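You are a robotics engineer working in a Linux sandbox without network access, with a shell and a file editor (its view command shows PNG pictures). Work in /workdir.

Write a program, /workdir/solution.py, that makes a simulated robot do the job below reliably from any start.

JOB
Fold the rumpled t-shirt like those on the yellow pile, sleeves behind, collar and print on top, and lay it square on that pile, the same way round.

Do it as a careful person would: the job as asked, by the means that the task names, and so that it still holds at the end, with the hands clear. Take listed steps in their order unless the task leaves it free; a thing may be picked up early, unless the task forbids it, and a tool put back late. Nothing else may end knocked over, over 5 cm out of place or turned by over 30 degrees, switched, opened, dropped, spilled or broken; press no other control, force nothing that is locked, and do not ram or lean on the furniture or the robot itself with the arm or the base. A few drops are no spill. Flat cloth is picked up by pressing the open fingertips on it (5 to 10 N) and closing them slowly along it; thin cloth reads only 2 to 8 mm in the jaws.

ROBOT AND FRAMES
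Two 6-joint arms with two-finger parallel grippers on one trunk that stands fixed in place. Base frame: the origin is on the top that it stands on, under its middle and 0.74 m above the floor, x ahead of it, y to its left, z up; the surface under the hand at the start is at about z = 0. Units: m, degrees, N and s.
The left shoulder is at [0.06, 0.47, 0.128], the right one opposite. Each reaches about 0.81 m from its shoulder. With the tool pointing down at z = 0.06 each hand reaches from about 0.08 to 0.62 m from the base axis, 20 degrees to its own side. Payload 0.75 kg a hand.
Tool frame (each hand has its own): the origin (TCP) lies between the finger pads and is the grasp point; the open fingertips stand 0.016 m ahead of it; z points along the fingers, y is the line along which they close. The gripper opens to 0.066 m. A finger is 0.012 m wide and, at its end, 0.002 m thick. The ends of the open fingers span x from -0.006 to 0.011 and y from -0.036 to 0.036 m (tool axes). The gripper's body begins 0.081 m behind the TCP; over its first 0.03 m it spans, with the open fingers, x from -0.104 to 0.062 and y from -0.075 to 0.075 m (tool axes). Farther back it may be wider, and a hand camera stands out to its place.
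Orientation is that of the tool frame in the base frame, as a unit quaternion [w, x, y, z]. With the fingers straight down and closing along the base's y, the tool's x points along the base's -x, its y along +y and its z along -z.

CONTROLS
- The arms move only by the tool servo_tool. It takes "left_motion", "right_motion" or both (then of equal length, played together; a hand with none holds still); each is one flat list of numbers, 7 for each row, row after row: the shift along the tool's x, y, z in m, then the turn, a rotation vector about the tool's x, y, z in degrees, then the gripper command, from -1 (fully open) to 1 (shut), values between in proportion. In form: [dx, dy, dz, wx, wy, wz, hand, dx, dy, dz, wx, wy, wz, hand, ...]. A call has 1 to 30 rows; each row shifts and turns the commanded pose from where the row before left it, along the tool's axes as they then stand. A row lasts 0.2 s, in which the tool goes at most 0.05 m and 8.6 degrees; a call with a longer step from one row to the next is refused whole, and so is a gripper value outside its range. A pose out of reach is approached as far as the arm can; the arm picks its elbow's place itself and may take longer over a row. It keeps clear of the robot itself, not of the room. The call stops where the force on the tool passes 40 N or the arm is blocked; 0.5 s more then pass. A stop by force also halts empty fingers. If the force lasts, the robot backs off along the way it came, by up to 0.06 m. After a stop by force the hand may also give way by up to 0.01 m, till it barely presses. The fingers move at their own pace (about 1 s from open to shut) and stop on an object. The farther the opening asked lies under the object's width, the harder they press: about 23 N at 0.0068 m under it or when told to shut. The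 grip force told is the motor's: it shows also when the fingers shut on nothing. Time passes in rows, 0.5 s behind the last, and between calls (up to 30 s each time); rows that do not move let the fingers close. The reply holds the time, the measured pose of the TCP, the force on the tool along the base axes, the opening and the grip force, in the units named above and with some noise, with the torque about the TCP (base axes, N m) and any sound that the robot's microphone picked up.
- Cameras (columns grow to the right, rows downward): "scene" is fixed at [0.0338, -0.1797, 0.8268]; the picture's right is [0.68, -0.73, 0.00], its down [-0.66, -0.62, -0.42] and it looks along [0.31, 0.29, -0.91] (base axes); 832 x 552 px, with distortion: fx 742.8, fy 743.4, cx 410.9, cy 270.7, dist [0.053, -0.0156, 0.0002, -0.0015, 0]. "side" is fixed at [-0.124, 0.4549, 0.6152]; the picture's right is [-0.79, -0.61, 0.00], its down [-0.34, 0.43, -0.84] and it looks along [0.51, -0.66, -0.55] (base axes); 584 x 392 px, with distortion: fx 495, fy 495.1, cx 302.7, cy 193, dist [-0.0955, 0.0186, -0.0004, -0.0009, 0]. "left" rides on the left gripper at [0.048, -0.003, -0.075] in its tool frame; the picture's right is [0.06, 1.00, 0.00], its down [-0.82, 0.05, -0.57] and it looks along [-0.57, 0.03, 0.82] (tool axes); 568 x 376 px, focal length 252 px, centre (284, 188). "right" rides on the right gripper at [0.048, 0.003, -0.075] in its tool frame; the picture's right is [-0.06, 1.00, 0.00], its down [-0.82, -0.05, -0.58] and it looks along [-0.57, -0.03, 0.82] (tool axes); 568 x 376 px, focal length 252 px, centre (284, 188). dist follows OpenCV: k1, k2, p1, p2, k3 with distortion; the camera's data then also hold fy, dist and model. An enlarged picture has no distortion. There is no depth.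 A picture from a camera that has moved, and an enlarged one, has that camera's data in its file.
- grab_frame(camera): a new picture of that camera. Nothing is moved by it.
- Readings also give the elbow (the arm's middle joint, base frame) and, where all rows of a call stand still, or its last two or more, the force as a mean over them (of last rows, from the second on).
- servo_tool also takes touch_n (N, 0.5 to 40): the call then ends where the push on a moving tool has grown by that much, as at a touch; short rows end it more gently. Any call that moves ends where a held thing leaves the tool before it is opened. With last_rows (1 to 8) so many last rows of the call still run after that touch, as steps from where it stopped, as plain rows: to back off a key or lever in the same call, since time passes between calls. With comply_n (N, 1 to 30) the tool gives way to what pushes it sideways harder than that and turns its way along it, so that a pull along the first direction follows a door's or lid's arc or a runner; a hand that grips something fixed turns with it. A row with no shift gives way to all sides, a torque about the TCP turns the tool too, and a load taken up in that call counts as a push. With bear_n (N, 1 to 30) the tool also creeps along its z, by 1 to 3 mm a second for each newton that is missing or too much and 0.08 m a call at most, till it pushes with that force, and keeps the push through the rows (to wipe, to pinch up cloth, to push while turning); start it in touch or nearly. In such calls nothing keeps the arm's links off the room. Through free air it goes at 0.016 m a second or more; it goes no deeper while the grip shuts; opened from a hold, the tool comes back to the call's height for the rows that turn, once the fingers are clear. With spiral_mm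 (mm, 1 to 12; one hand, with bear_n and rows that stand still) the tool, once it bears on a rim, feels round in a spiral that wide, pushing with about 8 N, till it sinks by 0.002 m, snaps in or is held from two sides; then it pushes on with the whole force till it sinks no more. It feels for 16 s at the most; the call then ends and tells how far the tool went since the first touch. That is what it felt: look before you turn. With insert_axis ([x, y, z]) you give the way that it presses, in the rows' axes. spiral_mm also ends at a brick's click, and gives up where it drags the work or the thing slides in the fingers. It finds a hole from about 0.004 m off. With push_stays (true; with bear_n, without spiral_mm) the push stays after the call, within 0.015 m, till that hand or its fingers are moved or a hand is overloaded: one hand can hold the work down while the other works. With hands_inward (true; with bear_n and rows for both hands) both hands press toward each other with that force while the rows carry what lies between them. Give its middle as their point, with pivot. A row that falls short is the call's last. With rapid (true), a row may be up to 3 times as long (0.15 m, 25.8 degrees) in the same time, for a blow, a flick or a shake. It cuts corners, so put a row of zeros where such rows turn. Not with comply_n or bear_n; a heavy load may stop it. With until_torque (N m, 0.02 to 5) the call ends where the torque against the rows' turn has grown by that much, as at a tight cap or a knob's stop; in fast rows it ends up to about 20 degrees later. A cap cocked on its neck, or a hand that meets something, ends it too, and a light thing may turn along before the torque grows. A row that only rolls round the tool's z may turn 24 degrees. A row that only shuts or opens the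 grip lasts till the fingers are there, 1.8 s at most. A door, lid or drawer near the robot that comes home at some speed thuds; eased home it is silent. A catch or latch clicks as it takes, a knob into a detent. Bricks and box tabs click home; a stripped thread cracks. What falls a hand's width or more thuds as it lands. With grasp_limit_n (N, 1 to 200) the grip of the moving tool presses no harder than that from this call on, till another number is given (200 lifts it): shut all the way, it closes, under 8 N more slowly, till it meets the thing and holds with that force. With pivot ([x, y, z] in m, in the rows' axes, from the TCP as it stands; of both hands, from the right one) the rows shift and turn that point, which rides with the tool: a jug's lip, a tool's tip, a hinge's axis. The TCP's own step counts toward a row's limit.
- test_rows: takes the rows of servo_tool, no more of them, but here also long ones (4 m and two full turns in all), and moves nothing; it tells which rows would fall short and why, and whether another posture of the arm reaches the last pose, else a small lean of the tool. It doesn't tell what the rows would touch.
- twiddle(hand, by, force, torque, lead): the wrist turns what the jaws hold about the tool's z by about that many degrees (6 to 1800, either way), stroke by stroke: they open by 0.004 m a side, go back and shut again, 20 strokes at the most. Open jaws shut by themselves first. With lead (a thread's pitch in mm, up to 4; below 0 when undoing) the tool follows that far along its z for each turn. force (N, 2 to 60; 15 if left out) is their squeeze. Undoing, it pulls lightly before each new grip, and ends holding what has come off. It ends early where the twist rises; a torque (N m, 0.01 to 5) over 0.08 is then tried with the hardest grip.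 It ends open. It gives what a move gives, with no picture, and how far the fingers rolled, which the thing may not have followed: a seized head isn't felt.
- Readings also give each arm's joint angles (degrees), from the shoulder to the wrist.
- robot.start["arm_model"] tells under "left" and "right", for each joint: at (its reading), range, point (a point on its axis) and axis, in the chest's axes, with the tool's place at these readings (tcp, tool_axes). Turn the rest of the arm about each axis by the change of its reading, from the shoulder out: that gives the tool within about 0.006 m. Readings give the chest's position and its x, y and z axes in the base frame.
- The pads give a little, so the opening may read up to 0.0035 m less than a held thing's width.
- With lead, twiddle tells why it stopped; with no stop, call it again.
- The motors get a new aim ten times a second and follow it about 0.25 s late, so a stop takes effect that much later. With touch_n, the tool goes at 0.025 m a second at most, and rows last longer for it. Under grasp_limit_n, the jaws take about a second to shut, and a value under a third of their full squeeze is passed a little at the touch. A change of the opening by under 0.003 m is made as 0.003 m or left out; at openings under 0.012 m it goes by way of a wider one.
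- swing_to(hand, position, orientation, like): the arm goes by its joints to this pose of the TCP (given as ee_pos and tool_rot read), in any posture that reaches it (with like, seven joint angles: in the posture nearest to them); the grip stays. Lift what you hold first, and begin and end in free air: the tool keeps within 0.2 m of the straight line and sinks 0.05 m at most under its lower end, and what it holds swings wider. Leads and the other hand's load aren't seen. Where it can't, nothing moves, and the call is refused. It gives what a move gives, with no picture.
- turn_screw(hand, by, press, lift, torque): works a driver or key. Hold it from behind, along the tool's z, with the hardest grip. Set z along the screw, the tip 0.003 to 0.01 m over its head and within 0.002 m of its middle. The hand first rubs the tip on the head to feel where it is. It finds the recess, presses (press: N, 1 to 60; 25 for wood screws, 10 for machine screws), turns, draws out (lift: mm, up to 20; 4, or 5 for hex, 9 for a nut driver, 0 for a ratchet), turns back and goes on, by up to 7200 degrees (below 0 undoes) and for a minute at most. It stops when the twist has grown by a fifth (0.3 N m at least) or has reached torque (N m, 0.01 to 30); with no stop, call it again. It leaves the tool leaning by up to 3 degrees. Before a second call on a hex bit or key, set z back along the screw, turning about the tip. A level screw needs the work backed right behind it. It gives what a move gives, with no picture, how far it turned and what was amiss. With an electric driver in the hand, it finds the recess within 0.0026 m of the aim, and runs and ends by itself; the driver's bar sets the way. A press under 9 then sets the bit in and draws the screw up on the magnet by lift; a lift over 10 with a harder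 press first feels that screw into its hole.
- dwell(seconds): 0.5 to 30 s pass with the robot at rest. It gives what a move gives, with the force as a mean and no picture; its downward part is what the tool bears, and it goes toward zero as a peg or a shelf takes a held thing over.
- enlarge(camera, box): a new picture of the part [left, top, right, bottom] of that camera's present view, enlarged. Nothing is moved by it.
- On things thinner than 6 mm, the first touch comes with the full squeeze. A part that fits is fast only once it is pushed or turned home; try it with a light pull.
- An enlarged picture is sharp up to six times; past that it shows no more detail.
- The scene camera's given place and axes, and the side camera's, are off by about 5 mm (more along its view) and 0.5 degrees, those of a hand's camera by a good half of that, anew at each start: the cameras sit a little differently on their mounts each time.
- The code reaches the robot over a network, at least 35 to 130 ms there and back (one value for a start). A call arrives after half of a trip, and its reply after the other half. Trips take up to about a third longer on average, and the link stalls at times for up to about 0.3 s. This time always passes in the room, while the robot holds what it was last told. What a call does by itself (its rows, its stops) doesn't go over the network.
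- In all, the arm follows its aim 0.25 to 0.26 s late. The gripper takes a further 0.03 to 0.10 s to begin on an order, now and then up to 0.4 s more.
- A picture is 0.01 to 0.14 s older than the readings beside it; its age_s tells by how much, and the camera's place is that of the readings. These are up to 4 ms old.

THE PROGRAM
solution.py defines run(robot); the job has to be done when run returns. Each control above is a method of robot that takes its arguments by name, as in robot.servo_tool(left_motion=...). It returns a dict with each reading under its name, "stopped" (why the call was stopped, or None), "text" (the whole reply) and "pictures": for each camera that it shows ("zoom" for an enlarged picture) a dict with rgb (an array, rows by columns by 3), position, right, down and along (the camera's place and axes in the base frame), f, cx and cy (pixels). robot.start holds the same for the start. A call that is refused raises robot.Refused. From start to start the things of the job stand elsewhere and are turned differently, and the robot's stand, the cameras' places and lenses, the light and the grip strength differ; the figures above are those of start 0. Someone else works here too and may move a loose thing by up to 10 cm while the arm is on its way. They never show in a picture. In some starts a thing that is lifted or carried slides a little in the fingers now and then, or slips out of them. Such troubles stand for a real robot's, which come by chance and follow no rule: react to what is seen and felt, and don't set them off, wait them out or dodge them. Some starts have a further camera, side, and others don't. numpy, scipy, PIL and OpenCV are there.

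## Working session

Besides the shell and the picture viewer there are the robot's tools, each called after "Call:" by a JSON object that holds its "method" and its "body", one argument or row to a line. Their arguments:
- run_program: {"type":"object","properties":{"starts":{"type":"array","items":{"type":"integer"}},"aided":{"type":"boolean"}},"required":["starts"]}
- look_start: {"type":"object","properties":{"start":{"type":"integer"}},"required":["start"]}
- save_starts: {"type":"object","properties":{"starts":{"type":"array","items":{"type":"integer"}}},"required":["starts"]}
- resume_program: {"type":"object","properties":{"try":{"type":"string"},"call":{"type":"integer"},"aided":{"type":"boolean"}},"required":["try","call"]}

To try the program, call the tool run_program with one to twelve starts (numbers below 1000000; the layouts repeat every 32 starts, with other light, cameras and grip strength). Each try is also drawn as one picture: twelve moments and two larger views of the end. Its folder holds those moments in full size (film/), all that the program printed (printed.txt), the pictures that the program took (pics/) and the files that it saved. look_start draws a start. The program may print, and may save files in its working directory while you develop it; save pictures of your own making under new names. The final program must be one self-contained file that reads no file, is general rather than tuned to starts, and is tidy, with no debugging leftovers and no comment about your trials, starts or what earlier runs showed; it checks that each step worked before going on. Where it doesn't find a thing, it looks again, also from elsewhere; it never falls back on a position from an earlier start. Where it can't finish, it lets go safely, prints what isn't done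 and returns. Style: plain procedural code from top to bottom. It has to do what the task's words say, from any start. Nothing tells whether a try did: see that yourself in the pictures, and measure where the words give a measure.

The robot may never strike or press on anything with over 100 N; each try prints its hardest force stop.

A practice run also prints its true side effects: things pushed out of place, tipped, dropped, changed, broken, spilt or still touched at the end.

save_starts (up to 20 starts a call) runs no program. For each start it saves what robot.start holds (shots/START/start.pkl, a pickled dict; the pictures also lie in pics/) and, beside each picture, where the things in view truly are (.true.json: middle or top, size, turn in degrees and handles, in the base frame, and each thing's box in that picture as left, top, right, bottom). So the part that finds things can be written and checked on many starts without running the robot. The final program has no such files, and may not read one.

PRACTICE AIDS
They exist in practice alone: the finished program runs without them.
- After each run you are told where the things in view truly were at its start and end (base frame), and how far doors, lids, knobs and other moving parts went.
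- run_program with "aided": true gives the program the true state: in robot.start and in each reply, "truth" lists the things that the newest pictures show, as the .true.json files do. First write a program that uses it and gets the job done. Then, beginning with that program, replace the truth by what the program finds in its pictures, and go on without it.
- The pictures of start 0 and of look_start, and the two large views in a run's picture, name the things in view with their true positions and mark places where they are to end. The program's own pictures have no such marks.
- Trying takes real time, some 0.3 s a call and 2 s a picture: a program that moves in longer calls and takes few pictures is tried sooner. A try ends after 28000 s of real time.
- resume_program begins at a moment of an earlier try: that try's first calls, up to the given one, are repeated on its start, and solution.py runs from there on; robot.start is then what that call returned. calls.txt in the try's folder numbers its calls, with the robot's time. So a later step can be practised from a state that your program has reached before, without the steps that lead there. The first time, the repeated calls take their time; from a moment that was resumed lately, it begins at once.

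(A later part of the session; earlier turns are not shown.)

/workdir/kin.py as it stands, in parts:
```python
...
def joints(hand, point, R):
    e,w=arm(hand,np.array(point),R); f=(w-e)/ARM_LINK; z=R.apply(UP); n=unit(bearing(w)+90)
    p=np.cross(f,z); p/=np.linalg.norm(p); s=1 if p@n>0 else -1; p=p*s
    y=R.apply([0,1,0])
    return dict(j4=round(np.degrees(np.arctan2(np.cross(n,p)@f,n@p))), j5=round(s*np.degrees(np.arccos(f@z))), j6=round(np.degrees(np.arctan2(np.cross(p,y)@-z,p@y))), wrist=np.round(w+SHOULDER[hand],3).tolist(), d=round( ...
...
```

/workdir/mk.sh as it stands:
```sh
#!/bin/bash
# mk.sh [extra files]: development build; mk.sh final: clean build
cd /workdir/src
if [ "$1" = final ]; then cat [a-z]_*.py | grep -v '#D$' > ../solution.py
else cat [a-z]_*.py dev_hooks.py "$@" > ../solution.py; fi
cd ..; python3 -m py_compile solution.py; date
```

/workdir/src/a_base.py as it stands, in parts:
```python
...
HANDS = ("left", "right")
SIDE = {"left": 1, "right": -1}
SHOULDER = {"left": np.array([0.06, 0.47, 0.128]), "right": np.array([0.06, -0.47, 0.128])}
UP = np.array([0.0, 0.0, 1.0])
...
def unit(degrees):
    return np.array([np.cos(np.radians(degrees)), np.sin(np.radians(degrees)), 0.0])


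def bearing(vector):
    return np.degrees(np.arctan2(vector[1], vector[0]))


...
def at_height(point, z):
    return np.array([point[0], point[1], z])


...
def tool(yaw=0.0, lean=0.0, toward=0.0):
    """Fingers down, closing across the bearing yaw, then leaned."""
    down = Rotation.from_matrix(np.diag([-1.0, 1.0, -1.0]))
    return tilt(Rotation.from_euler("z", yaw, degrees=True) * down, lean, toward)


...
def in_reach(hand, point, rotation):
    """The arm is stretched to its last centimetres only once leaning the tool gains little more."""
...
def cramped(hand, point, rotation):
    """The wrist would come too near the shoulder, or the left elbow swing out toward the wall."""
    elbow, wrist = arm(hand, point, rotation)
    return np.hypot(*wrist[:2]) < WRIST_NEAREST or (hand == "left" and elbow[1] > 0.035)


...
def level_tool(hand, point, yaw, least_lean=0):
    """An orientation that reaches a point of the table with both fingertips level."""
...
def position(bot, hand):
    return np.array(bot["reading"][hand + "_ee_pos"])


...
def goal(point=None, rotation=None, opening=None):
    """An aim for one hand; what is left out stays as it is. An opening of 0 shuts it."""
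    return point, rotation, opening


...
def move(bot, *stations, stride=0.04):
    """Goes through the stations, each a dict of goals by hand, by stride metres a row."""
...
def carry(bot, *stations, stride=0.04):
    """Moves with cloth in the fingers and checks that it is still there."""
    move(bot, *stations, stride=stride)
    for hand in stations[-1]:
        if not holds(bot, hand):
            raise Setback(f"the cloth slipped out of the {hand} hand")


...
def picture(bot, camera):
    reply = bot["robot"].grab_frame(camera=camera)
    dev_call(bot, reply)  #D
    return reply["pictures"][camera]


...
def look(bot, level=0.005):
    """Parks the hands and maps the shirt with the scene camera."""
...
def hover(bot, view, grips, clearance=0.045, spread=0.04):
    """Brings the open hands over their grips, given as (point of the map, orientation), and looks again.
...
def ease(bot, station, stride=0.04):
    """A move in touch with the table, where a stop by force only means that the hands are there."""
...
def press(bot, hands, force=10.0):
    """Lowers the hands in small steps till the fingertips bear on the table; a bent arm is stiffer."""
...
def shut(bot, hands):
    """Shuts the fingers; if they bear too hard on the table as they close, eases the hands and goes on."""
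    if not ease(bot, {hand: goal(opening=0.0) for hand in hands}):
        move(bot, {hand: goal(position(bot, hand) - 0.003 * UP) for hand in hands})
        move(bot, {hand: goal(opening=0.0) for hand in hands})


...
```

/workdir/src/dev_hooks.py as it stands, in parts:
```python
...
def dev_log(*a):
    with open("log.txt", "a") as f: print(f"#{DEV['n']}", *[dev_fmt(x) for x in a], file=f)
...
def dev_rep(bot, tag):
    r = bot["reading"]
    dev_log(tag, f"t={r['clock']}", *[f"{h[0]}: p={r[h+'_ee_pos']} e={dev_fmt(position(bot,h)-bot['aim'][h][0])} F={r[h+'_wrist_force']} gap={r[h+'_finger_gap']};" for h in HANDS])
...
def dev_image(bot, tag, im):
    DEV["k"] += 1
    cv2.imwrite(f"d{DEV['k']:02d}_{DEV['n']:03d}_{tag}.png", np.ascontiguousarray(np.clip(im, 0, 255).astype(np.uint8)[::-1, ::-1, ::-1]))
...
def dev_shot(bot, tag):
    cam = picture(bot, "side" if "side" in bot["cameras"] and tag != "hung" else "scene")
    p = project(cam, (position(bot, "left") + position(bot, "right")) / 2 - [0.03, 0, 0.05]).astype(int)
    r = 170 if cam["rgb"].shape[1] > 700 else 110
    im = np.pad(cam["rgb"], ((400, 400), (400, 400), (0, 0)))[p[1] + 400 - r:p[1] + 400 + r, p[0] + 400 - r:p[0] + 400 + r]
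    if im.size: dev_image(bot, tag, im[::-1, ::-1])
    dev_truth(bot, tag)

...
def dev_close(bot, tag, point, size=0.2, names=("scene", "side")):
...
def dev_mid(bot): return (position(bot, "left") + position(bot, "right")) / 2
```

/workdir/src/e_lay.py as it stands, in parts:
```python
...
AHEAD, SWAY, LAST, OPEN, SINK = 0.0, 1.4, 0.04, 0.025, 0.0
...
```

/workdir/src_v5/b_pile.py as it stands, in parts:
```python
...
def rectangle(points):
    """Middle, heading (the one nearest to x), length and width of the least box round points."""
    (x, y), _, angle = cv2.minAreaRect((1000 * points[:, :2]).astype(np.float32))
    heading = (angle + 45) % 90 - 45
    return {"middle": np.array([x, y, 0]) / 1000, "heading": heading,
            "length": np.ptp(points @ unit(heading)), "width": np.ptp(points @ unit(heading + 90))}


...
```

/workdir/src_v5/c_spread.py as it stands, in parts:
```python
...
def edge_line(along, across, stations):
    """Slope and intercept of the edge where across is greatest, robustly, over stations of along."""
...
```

View /workdir/v/a.png

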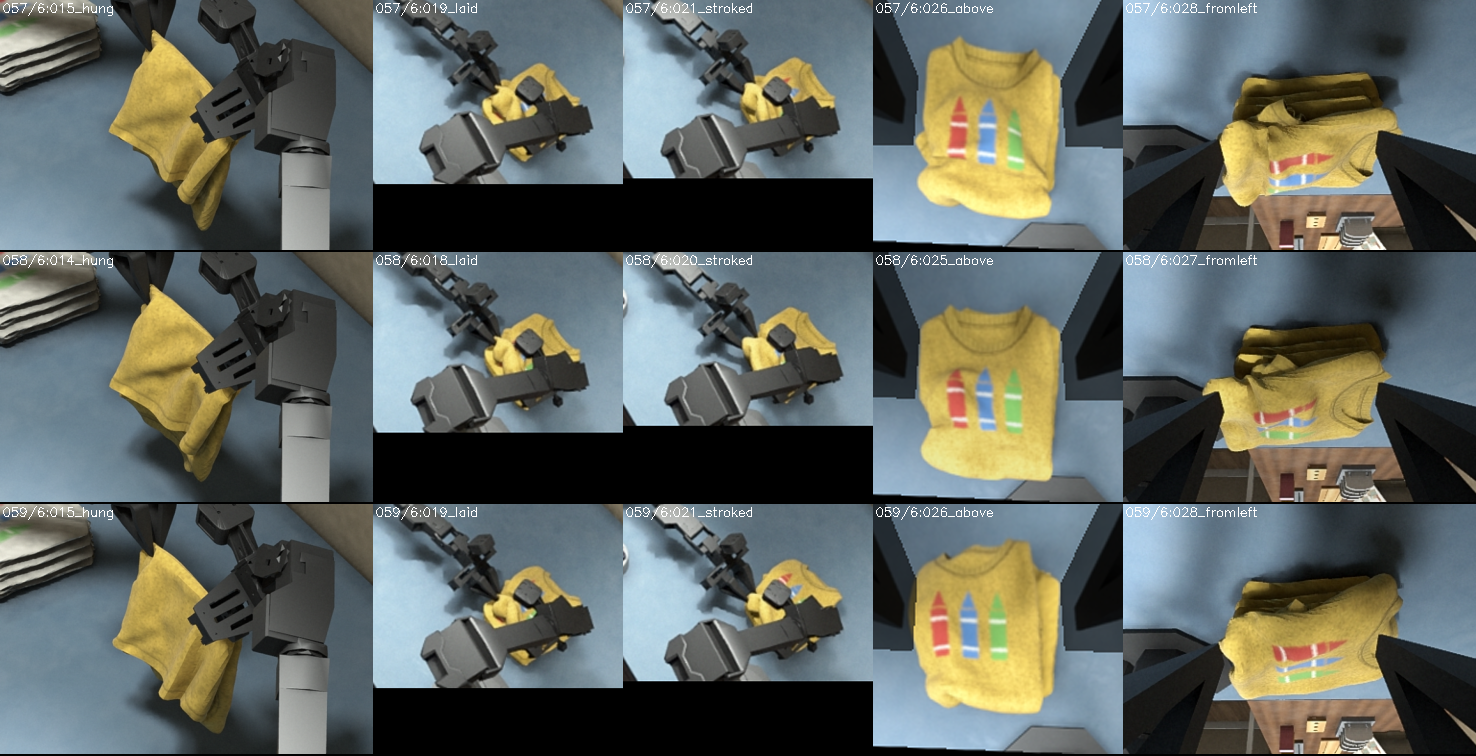

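```bash
cd /workdir && cat kin.py; python3 - <<'E'
import pickle
s=pickle.load(open('shots/6/start.pkl','rb'))
for h in('left','right'):
    print(h,[j['range'] for j in s['arm_model'][h]['joints']] if 'joints' in s['arm_model'][h] else s['arm_model'][h])
E
```

```text
import numpy as np
import solution as S
from solution import *
def joints(hand, point, R):
    e,w=arm(hand,np.array(point),R); f=(w-e)/ARM_LINK; z=R.apply(UP); n=unit(bearing(w)+90)
    p=np.cross(f,z); p/=np.linalg.norm(p); s=1 if p@n>0 else -1; p=p*s
    y=R.apply([0,1,0])
    return dict(j4=round(np.degrees(np.arctan2(np.cross(n,p)@f,n@p))), j5=round(s*np.degrees(np.arccos(f@z))), j6=round(np.degrees(np.arctan2(np.cross(p,y)@-z,p@y))), wrist=np.round(w+SHOULDER[hand],3).tolist(), d=round(np.linalg.norm(w),3))
if __name__=='__main__':
    print(joints('left',[0.2658, 0.0786, 0.0591],Rotation.from_quat([-0.623, 0.725, -0.293,0.01])))
    for hand,y in (('left',0.09),('right',-0.03)):
        for yaw in (85,70):
          for lean in (10,18):
            for t in (0,15,30):
                R=tilt(tool(yaw*SIDE[hand],lean,yaw*SIDE[hand]+180),t,0)
                print(hand,yaw,lean,t,joints(hand,[0.19,y,0.03],R))
left {'at': [50.4, 8.72, 0.0, 78.89, 0.11, 93.09, 50.32], 'range': [[-175.0, 175.0], [-104.0, 70.0], [0.0, 0.0], [2.0, 178.0], [-175.0, 175.0], [-105.0, 126.0], [-175.0, 175.0]], 'point': [[0.06, 0.47, -0.048], [0.06, 0.47, 0.0], [0.06, 0.47, 0.0], [0.1265, 0.3896, 0.2875], [0.2539, 0.2356, 0.2958], [0.3176, 0.1586, 0.3], [0.3166, 0.1595, 0.1953]], 'axis': [[0.0, 0.0, -1.0], [0.7705, 0.6375, 0.0], [0.0, 0.0, 0.0], [0.7705, 0.6375, 0.0], [-0.6369, 0.7698, -0.0416], [0.7705, 0.6374, -0.0019], [0.0093, -0.0083, 0.9999]], 'slides': [False, False, False, False, False, False, False], 'tcp': [0.3158, 0.1603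, 0.1003], 'tool_axes': [[-1.0, 0.0006, 0.0086], [0.0006, 1.0, 0.0083], [-0.0085, 0.0083, -0.9999]]}
right {'at': [54.08, 29.33, 0.0, 47.9, 0.05, 103.64, 54.02], 'range': [[-175.0, 175.0], [-104.0, 70.0], [0.0, 0.0], [2.0, 178.0], [-175.0, 175.0], [-105.0, 126.0], [-175.0, 175.0]], 'point': [[0.06, -0.47, -0.048], [0.06, -0.47, 0.0], [0.06, -0.47, 0.0], [0.1767, -0.3089, 0.2324], [0.2911, -0.151, 0.2766], [0.3483, -0.072, 0.2987], [0.3473, -0.0732, 0.1939]], 'axis': [[0.0, 0.0, 1.0], [-0.8098, 0.5867, 0.0], [0.0, 0.0, 0.0], [-0.8098, 0.5867, 0.0], [0.5722, 0.7898, 0.2209], [-0.8099, 0.5865, 0.0008], [-0.0096, -0.0118, -0.9999]], 'slides': [False, False, False, False, False, False, False], 'tcp': [0.3465, -0.0744, 0.099], 'tool_axes': [[-1.0, -0.0004, 0.0088], [-0.0005, 0.9999, -0.0118], [-0.0088, -0.0118, -0.9999]]}
```

```bash
cd /workdir && python3 - <<'E'
from kin import *
def side_tool(hand, toward, lean, roll):
    base = tool(toward+90*SIDE[hand], lean, toward)
    return base*Rotation.from_euler('z', roll*SIDE[hand], degrees=True)
for flip in (0,180):
  print('start roll',flip)
  for hand,pts in (('left',[((0.375,0.1,0.04),-90,58,0),((0.36,0.1,0.12),-90,70,45),((0.31,0.1,0.27),-90,85,90),((0.33,-0.1,0.27),-85,85,90),((0.39,-0.25,0.25),-70,88,90),((0.3,-0.28,0.16),-75,88,110),((0.24,-0.3,0.09),-78,88,170)]),
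                 ('right',[((0.375,-0.03,0.04),90,58,0),((0.36,-0.03,0.12),90,70,45),((0.31,-0.03,0.27),90,85,90),((0.33,-0.23,0.27),90,80,90),((0.41,-0.38,0.28),90,75,90),((0.3,-0.41,0.16),90,75,110),((0.24,-0.43,0.09),90,70,170)])):
    for p,t,l,r in pts:
        R=side_tool(hand,t,l,r+flip)
        print(hand,p,np.round(R.apply([1,0,0]),2),joints(hand,p,R),in_reach(hand,np.array(p),R),cramped(hand,np.array(p),R))
E
```

```text
start roll 0
left (0.375, 0.1, 0.04) [-1. -0. -0.] {'j4': 90, 'j5': -46, 'j6': 140, 'wrist': [0.375, 0.27, 0.146], 'd': np.float64(0.374)} True False
left (0.36, 0.1, 0.12) [-0.71  0.24 -0.66] {'j4': 83, 'j5': -54, 'j6': 94, 'wrist': [0.36, 0.288, 0.188], 'd': np.float64(0.356)} True False
left (0.31, 0.1, 0.27) [ 0.    0.09 -1.  ] {'j4': 77, 'j5': -58, 'j6': 59, 'wrist': [0.31, 0.299, 0.287], 'd': np.float64(0.342)} True False
left (0.33, -0.1, 0.27) [-0.01  0.09 -1.  ] {'j4': 67, 'j5': -32, 'j6': 60, 'wrist': [0.313, 0.098, 0.287], 'd': np.float64(0.477)} True False
left (0.39, -0.25, 0.25) [-0.01  0.03 -1.  ] {'j4': -48, 'j5': 8, 'j6': -48, 'wrist': [0.322, -0.062, 0.257], 'd': np.float64(0.607)} False False
left (0.3, -0.28, 0.16) [ 0.32  0.12 -0.94] {'j4': 19, 'j5': -11, 'j6': -1, 'wrist': [0.248, -0.087, 0.167], 'd': np.float64(0.589)} True False
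left (0.24, -0.3, 0.09) [ 0.96  0.21 -0.17] {'j4': 5, 'j5': -17, 'j6': -75, 'wrist': [0.198, -0.104, 0.097], 'd': np.float64(0.592)} False False
right (0.375, -0.03, 0.04) [-1.  0.  0.] {'j4': -89, 'j5': -40, 'j6': -147, 'wrist': [0.375, -0.2, 0.146], 'd': np.float64(0.416)} True False
right (0.36, -0.03, 0.12) [-0.71 -0.24 -0.66] {'j4': -79, 'j5': -47, 'j6': -97, 'wrist': [0.36, -0.218, 0.188], 'd': np.float64(0.396)} True False
right (0.31, -0.03, 0.27) [-0.   -0.09 -1.  ] {'j4': -72, 'j5': -49, 'j6': -58, 'wrist': [0.31, -0.229, 0.287], 'd': np.float64(0.382)} True False
right (0.33, -0.23, 0.27) [-0.   -0.17 -0.98] {'j4': 85, 'j5': 78, 'j6': 114, 'wrist': [0.33, -0.427, 0.305], 'd': np.float64(0.326)} True False
right (0.41, -0.38, 0.28) [-0.   -0.26 -0.97] {'j4': 70, 'j5': 100, 'j6': 112, 'wrist': [0.41, -0.573, 0.332], 'd': np.float64(0.418)} True False
right (0.3, -0.41, 0.16) [ 0.34 -0.24 -0.91] {'j4': 59, 'j5': 98, 'j6': 161, 'wrist': [0.3, -0.603, 0.212], 'd': np.float64(0.287)} True False
right (0.24, -0.43, 0.09) [ 0.98 -0.06 -0.16] {'j4': 47, 'j5': 90, 'j6': -123, 'wrist': [0.24, -0.618, 0.158], 'd': np.float64(0.235)} True False
start roll 180
left (0.375, 0.1, 0.04) [1. 0. 0.] {'j4': 90, 'j5': -46, 'j6': -40, 'wrist': [0.375, 0.27, 0.146], 'd': np.float64(0.374)} True False
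left (0.36, 0.1, 0.12) [ 0.71 -0.24  0.66] {'j4': 83, 'j5': -54, 'j6': -86, 'wrist': [0.36, 0.288, 0.188], 'd': np.float64(0.356)} True False
left (0.31, 0.1, 0.27) [ 0.   -0.09  1.  ] {'j4': 77, 'j5': -58, 'j6': -121, 'wrist': [0.31, 0.299, 0.287], 'd': np.float64(0.342)} True False
left (0.33, -0.1, 0.27) [ 0.01 -0.09  1.  ] {'j4': 67, 'j5': -32, 'j6': -120, 'wrist': [0.313, 0.098, 0.287], 'd': np.float64(0.477)} True False
left (0.39, -0.25, 0.25) [ 0.01 -0.03  1.  ] {'j4': -48, 'j5': 8, 'j6': 132, 'wrist': [0.322, -0.062, 0.257], 'd': np.float64(0.607)} False False
left (0.3, -0.28, 0.16) [-0.32 -0.12  0.94] {'j4': 19, 'j5': -11, 'j6': 179, 'wrist': [0.248, -0.087, 0.167], 'd': np.float64(0.589)} True False
left (0.24, -0.3, 0.09) [-0.96 -0.21  0.17] {'j4': 5, 'j5': -17, 'j6': 105, 'wrist': [0.198, -0.104, 0.097], 'd': np.float64(0.592)} False False
right (0.375, -0.03, 0.04) [ 1. -0. -0.] {'j4': -89, 'j5': -40, 'j6': 33, 'wrist': [0.375, -0.2, 0.146], 'd': np.float64(0.416)} True False
right (0.36, -0.03, 0.12) [0.71 0.24 0.66] {'j4': -79, 'j5': -47, 'j6': 83, 'wrist': [0.36, -0.218, 0.188], 'd': np.float64(0.396)} True False
right (0.31, -0.03, 0.27) [0.   0.09 1.  ] {'j4': -72, 'j5': -49, 'j6': 122, 'wrist': [0.31, -0.229, 0.287], 'd': np.float64(0.382)} True False
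right (0.33, -0.23, 0.27) [0.   0.17 0.98] {'j4': 85, 'j5': 78, 'j6': -66, 'wrist': [0.33, -0.427, 0.305], 'd': np.float64(0.326)} True False
right (0.41, -0.38, 0.28) [0.   0.26 0.97] {'j4': 70, 'j5': 100, 'j6': -68, 'wrist': [0.41, -0.573, 0.332], 'd': np.float64(0.418)} True False
right (0.3, -0.41, 0.16) [-0.34  0.24  0.91] {'j4': 59, 'j5': 98, 'j6': -19, 'wrist': [0.3, -0.603, 0.212], 'd': np.float64(0.287)} True False
right (0.24, -0.43, 0.09) [-0.98  0.06  0.16] {'j4': 47, 'j5': 90, 'j6': 57, 'wrist': [0.24, -0.618, 0.158], 'd': np.float64(0.235)} True False
```

```bash
cd /workdir && cp -r src src_v6 && cat > src/exp11.txt <<'E'

BACK, DEPTH, LEAN, PUSH, SPREAD, LOW = 0.035, 0.035, 58, 6.0, 0.004, 0.025
def side_tool(hand, toward, lean, roll):
    """Fingers pointing toward a bearing, one above the other, then rolled."""
    return tool(toward + 90, lean, toward) * Rotation.from_euler("z", roll * SIDE[hand], degrees=True)

def take_by_the_sides(bot):
    view = look(bot, 0.012)
    box = rectangle(view["cloth"])
    out = (view["cloth"] - box["middle"]) @ unit(box["heading"])
    side = (view["cloth"] - box["middle"]) @ unit(box["heading"] + 90)
    slope, end = edge_line(side, out, np.arange(-0.06, 0.061, 0.01))
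    heading = box["heading"] - np.degrees(np.arctan(slope))
    grips = {}
    for hand in HANDS:
        across = SIDE[hand] * (SIDE[hand] * side[np.abs(out - end + BACK) < 0.012]).max()
        point = box["middle"] + (end + slope * across - BACK) * unit(box["heading"]) + across * unit(box["heading"] + 90)
        grips[hand] = (point, level_tool(hand, point, heading - 90 * SIDE[hand], 25))
    dev_log("packet", box, heading)
    offsets = hover(bot, view, grips, 0.07)
    start, inward, turned = {}, {}, {}
    for hand in HANDS:
        toward = heading - 90 * SIDE[hand]
        inward[hand], turned[hand] = unit(toward), side_tool(hand, toward, LEAN, 0)
        fingertip = min((turned[hand].apply([0, y, 0.016]) for y in (-0.035, 0.035)), key=lambda p: p[2])
        start[hand] = grips[hand][0] + offsets[hand] - 0.02 * inward[hand] - fingertip
    move(bot, {hand: goal(start[hand] + 0.08 * UP, turned[hand]) for hand in HANDS})
    ease(bot, {hand: goal(start[hand] + 0.012 * UP) for hand in HANDS}, 0.02)
    dev_rep(bot, "low")
    press(bot, HANDS, PUSH)
    dev_rep(bot, "pressed")
    dev_close(bot, "pressed", dev_mid(bot), 0.15, ("scene",))
    ease(bot, {hand: goal(bot["aim"][hand][0] + (0.02 + DEPTH) * inward[hand]) for hand in HANDS}, 0.008)
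    dev_rep(bot, "slid")
    dev_close(bot, "slid", dev_mid(bot), 0.15, ("scene",))
    dev_image(bot, "slid_l", picture(bot, "left")["rgb"][::-1, ::-1])
    dev_image(bot, "slid_r", picture(bot, "right")["rgb"][::-1, ::-1])
    shut(bot, HANDS)
    dev_rep(bot, "pinch")
    dev_close(bot, "shut", dev_mid(bot), 0.15, ("scene",))
    return position(bot, "left") - offsets["left"] - position(bot, "right") + offsets["right"], heading

def draped(pile, span, hanging, skew):
    foot = pile["middle"] + (min(hanging, DROP) + BACK + AHEAD - pile["length"] / 2) * unit(pile["heading"])
    line = unit(pile["heading"] + 90 + skew)
    rise = np.radians(np.interp(hanging, (0.02, 0.06, 0.1, DROP), (35, 50, 70, 90)))
    upward = np.sin(rise) * UP - np.cos(rise) * unit(pile["heading"] + skew)
    sine, cosine = np.sin(np.radians(skew)), np.cos(np.radians(skew))
    middle = at_height(foot, pile["top"] + 0.012) + hanging * (SWAY * sine * line + cosine * upward)
    return {hand: middle + SIDE[hand] * span / 2 * (cosine * line - sine * upward) for hand in HANDS}, np.degrees(rise)

DROP = 0.17
def lay_on_pile(bot):
    line, heading = take_by_the_sides(bot)
    pile, span = bot["pile"], np.linalg.norm(line) + SPREAD
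    apart = bot["offset"]["left"] - bot["offset"]["right"]
    carry(bot, *[{hand: goal(at_height(position(bot, hand), z) - back * unit(heading) + SIDE[hand] * SPREAD / 2 * unit(heading + 90),
                             side_tool(hand, heading - 90 * SIDE[hand], lean, roll)) for hand in HANDS}
                 for back, z, lean, roll in ((0.0, 0.07, 65, 15), (0.04, 0.14, 72, 50), (0.07, 0.19, 75, 80), (0.06, 0.27, 75, 90))], stride=0.025)
    dev_rep(bot, "hung")
    dev_close(bot, "hung", dev_mid(bot) - [0, 0, 0.09], 0.15, ("side",))
    stations = []
    for hanging in (DROP + 0.025, DROP, 0.135, 0.1, 0.07, 0.045, 0.02):
        for skew in np.arange(0, 30, 0.5):
            grips, rise = draped(pile, span, hanging, skew)
            grips["left"] = grips["left"] + apart
            reach = grips["left"] - SHOULDER["left"]
            if np.linalg.norm(reach) < min(0.792, 0.777 + 0.1 * grips["left"][2]):
                break
        dev_log("station", grips, skew)
        roll = np.interp(hanging, (0.02, 0.1, DROP), (165, 115, 90))
        stations.append({"left": goal(grips["left"], side_tool("left", bearing(reach), 65, roll)),
                         "right": goal(grips["right"], side_tool("right", pile["heading"] + skew + 90, 68, roll))})
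    carry(bot, stations[0], stride=0.025)
    dev_rep(bot, "over"); dev_shot(bot, "over")
    carry(bot, *stations[1:], stride=0.02)
    dev_rep(bot, "laid"); dev_shot(bot, "laid")
    move(bot, {hand: goal(opening=0.025) for hand in HANDS},
         {hand: goal(bot["aim"][hand][0] - 0.07 * unit(bearing(bot["aim"][hand][1].apply(UP))) + 0.005 * UP) for hand in HANDS}, stride=0.012)
    dev_shot(bot, "stroked")
    move(bot, {hand: goal(bot["aim"][hand][0] + 0.1 * UP) for hand in HANDS})
    move(bot, {hand: goal(None, tool(-90 * SIDE[hand], 30, -90 * SIDE[hand])) for hand in HANDS})
E
printf 'AHEAD=0.0\n' > variants.txt; ./mk.sh exp10.txt exp11.txt
```

```text
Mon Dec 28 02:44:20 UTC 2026
```

Call:
{"method": "resume_program", "body": {
  "try": "046_start6",
  "call": 118,
  "aided": true
}}

```text
start 6: the program ran to its end; ended at 205 s after 36 calls; force stops 0; side effects: none; picture: runs/060_start6/film.png
truly, at the start (base frame, m): yellow t-shirt middle [0.313, 0.099, 0.023], its own corners (two of the hem, then the upper outer ends) [[0.398, 0.133, 0.002], [0.319, 0.18, 0.015], [0.244, 0.177, 0.011], [0.364, 0.005, 0.001]], the middle of its top edge [0.202, 0.115, 0.015], 24% lying open; folded white t-shirt middle [0.323, 0.457, 0.071], turned -91.0 degrees; folded white t-shirt middle [0.324, 0.454, 0.05], turned -90.0 degrees; folded yellow t-shirt middle [0.303, -0.365, 0.051], turned -90.0 degrees; folded white t-shirt middle [0.322, 0.449, 0.03], turned -89.0 degrees; folded yellow t-shirt middle [0.303, -0.371, 0.03], turned -89.0 degrees; folded yellow t-shirt middle [0.308, -0.366, 0.01], turned -91.0 degrees; folded white t-shirt middle [0.328, 0.455, 0.01], turned -91.0 degrees
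truly, at the end (base frame, m): yellow t-shirt middle [0.32, 0.034, 0.013], its own corners (two of the hem, then the upper outer ends) [[0.252, 0.045, 0.017], [0.25, -0.013, 0.019], [0.288, 0.069, 0.019], [0.306, 0.014, 0.006]], the middle of its top edge [0.209, 0.032, 0.002], 30% lying open; folded white t-shirt middle [0.322, 0.449, 0.03], turned -89.0 degrees; folded white t-shirt middle [0.324, 0.454, 0.05], turned -90.0 degrees; folded white t-shirt middle [0.323, 0.457, 0.071], turned -91.0 degrees; folded white t-shirt middle [0.328, 0.455, 0.01], turned -91.0 degrees; folded yellow t-shirt middle [0.303, -0.365, 0.051], turned -90.0 degrees; folded yellow t-shirt middle [0.308, -0.366, 0.01], turned -91.0 degrees; folded yellow t-shirt middle [0.303, -0.371, 0.03], turned -89.0 degrees
AHEAD=0.0
Setback('a move ended early (out of reach)') lay_on_pile
```

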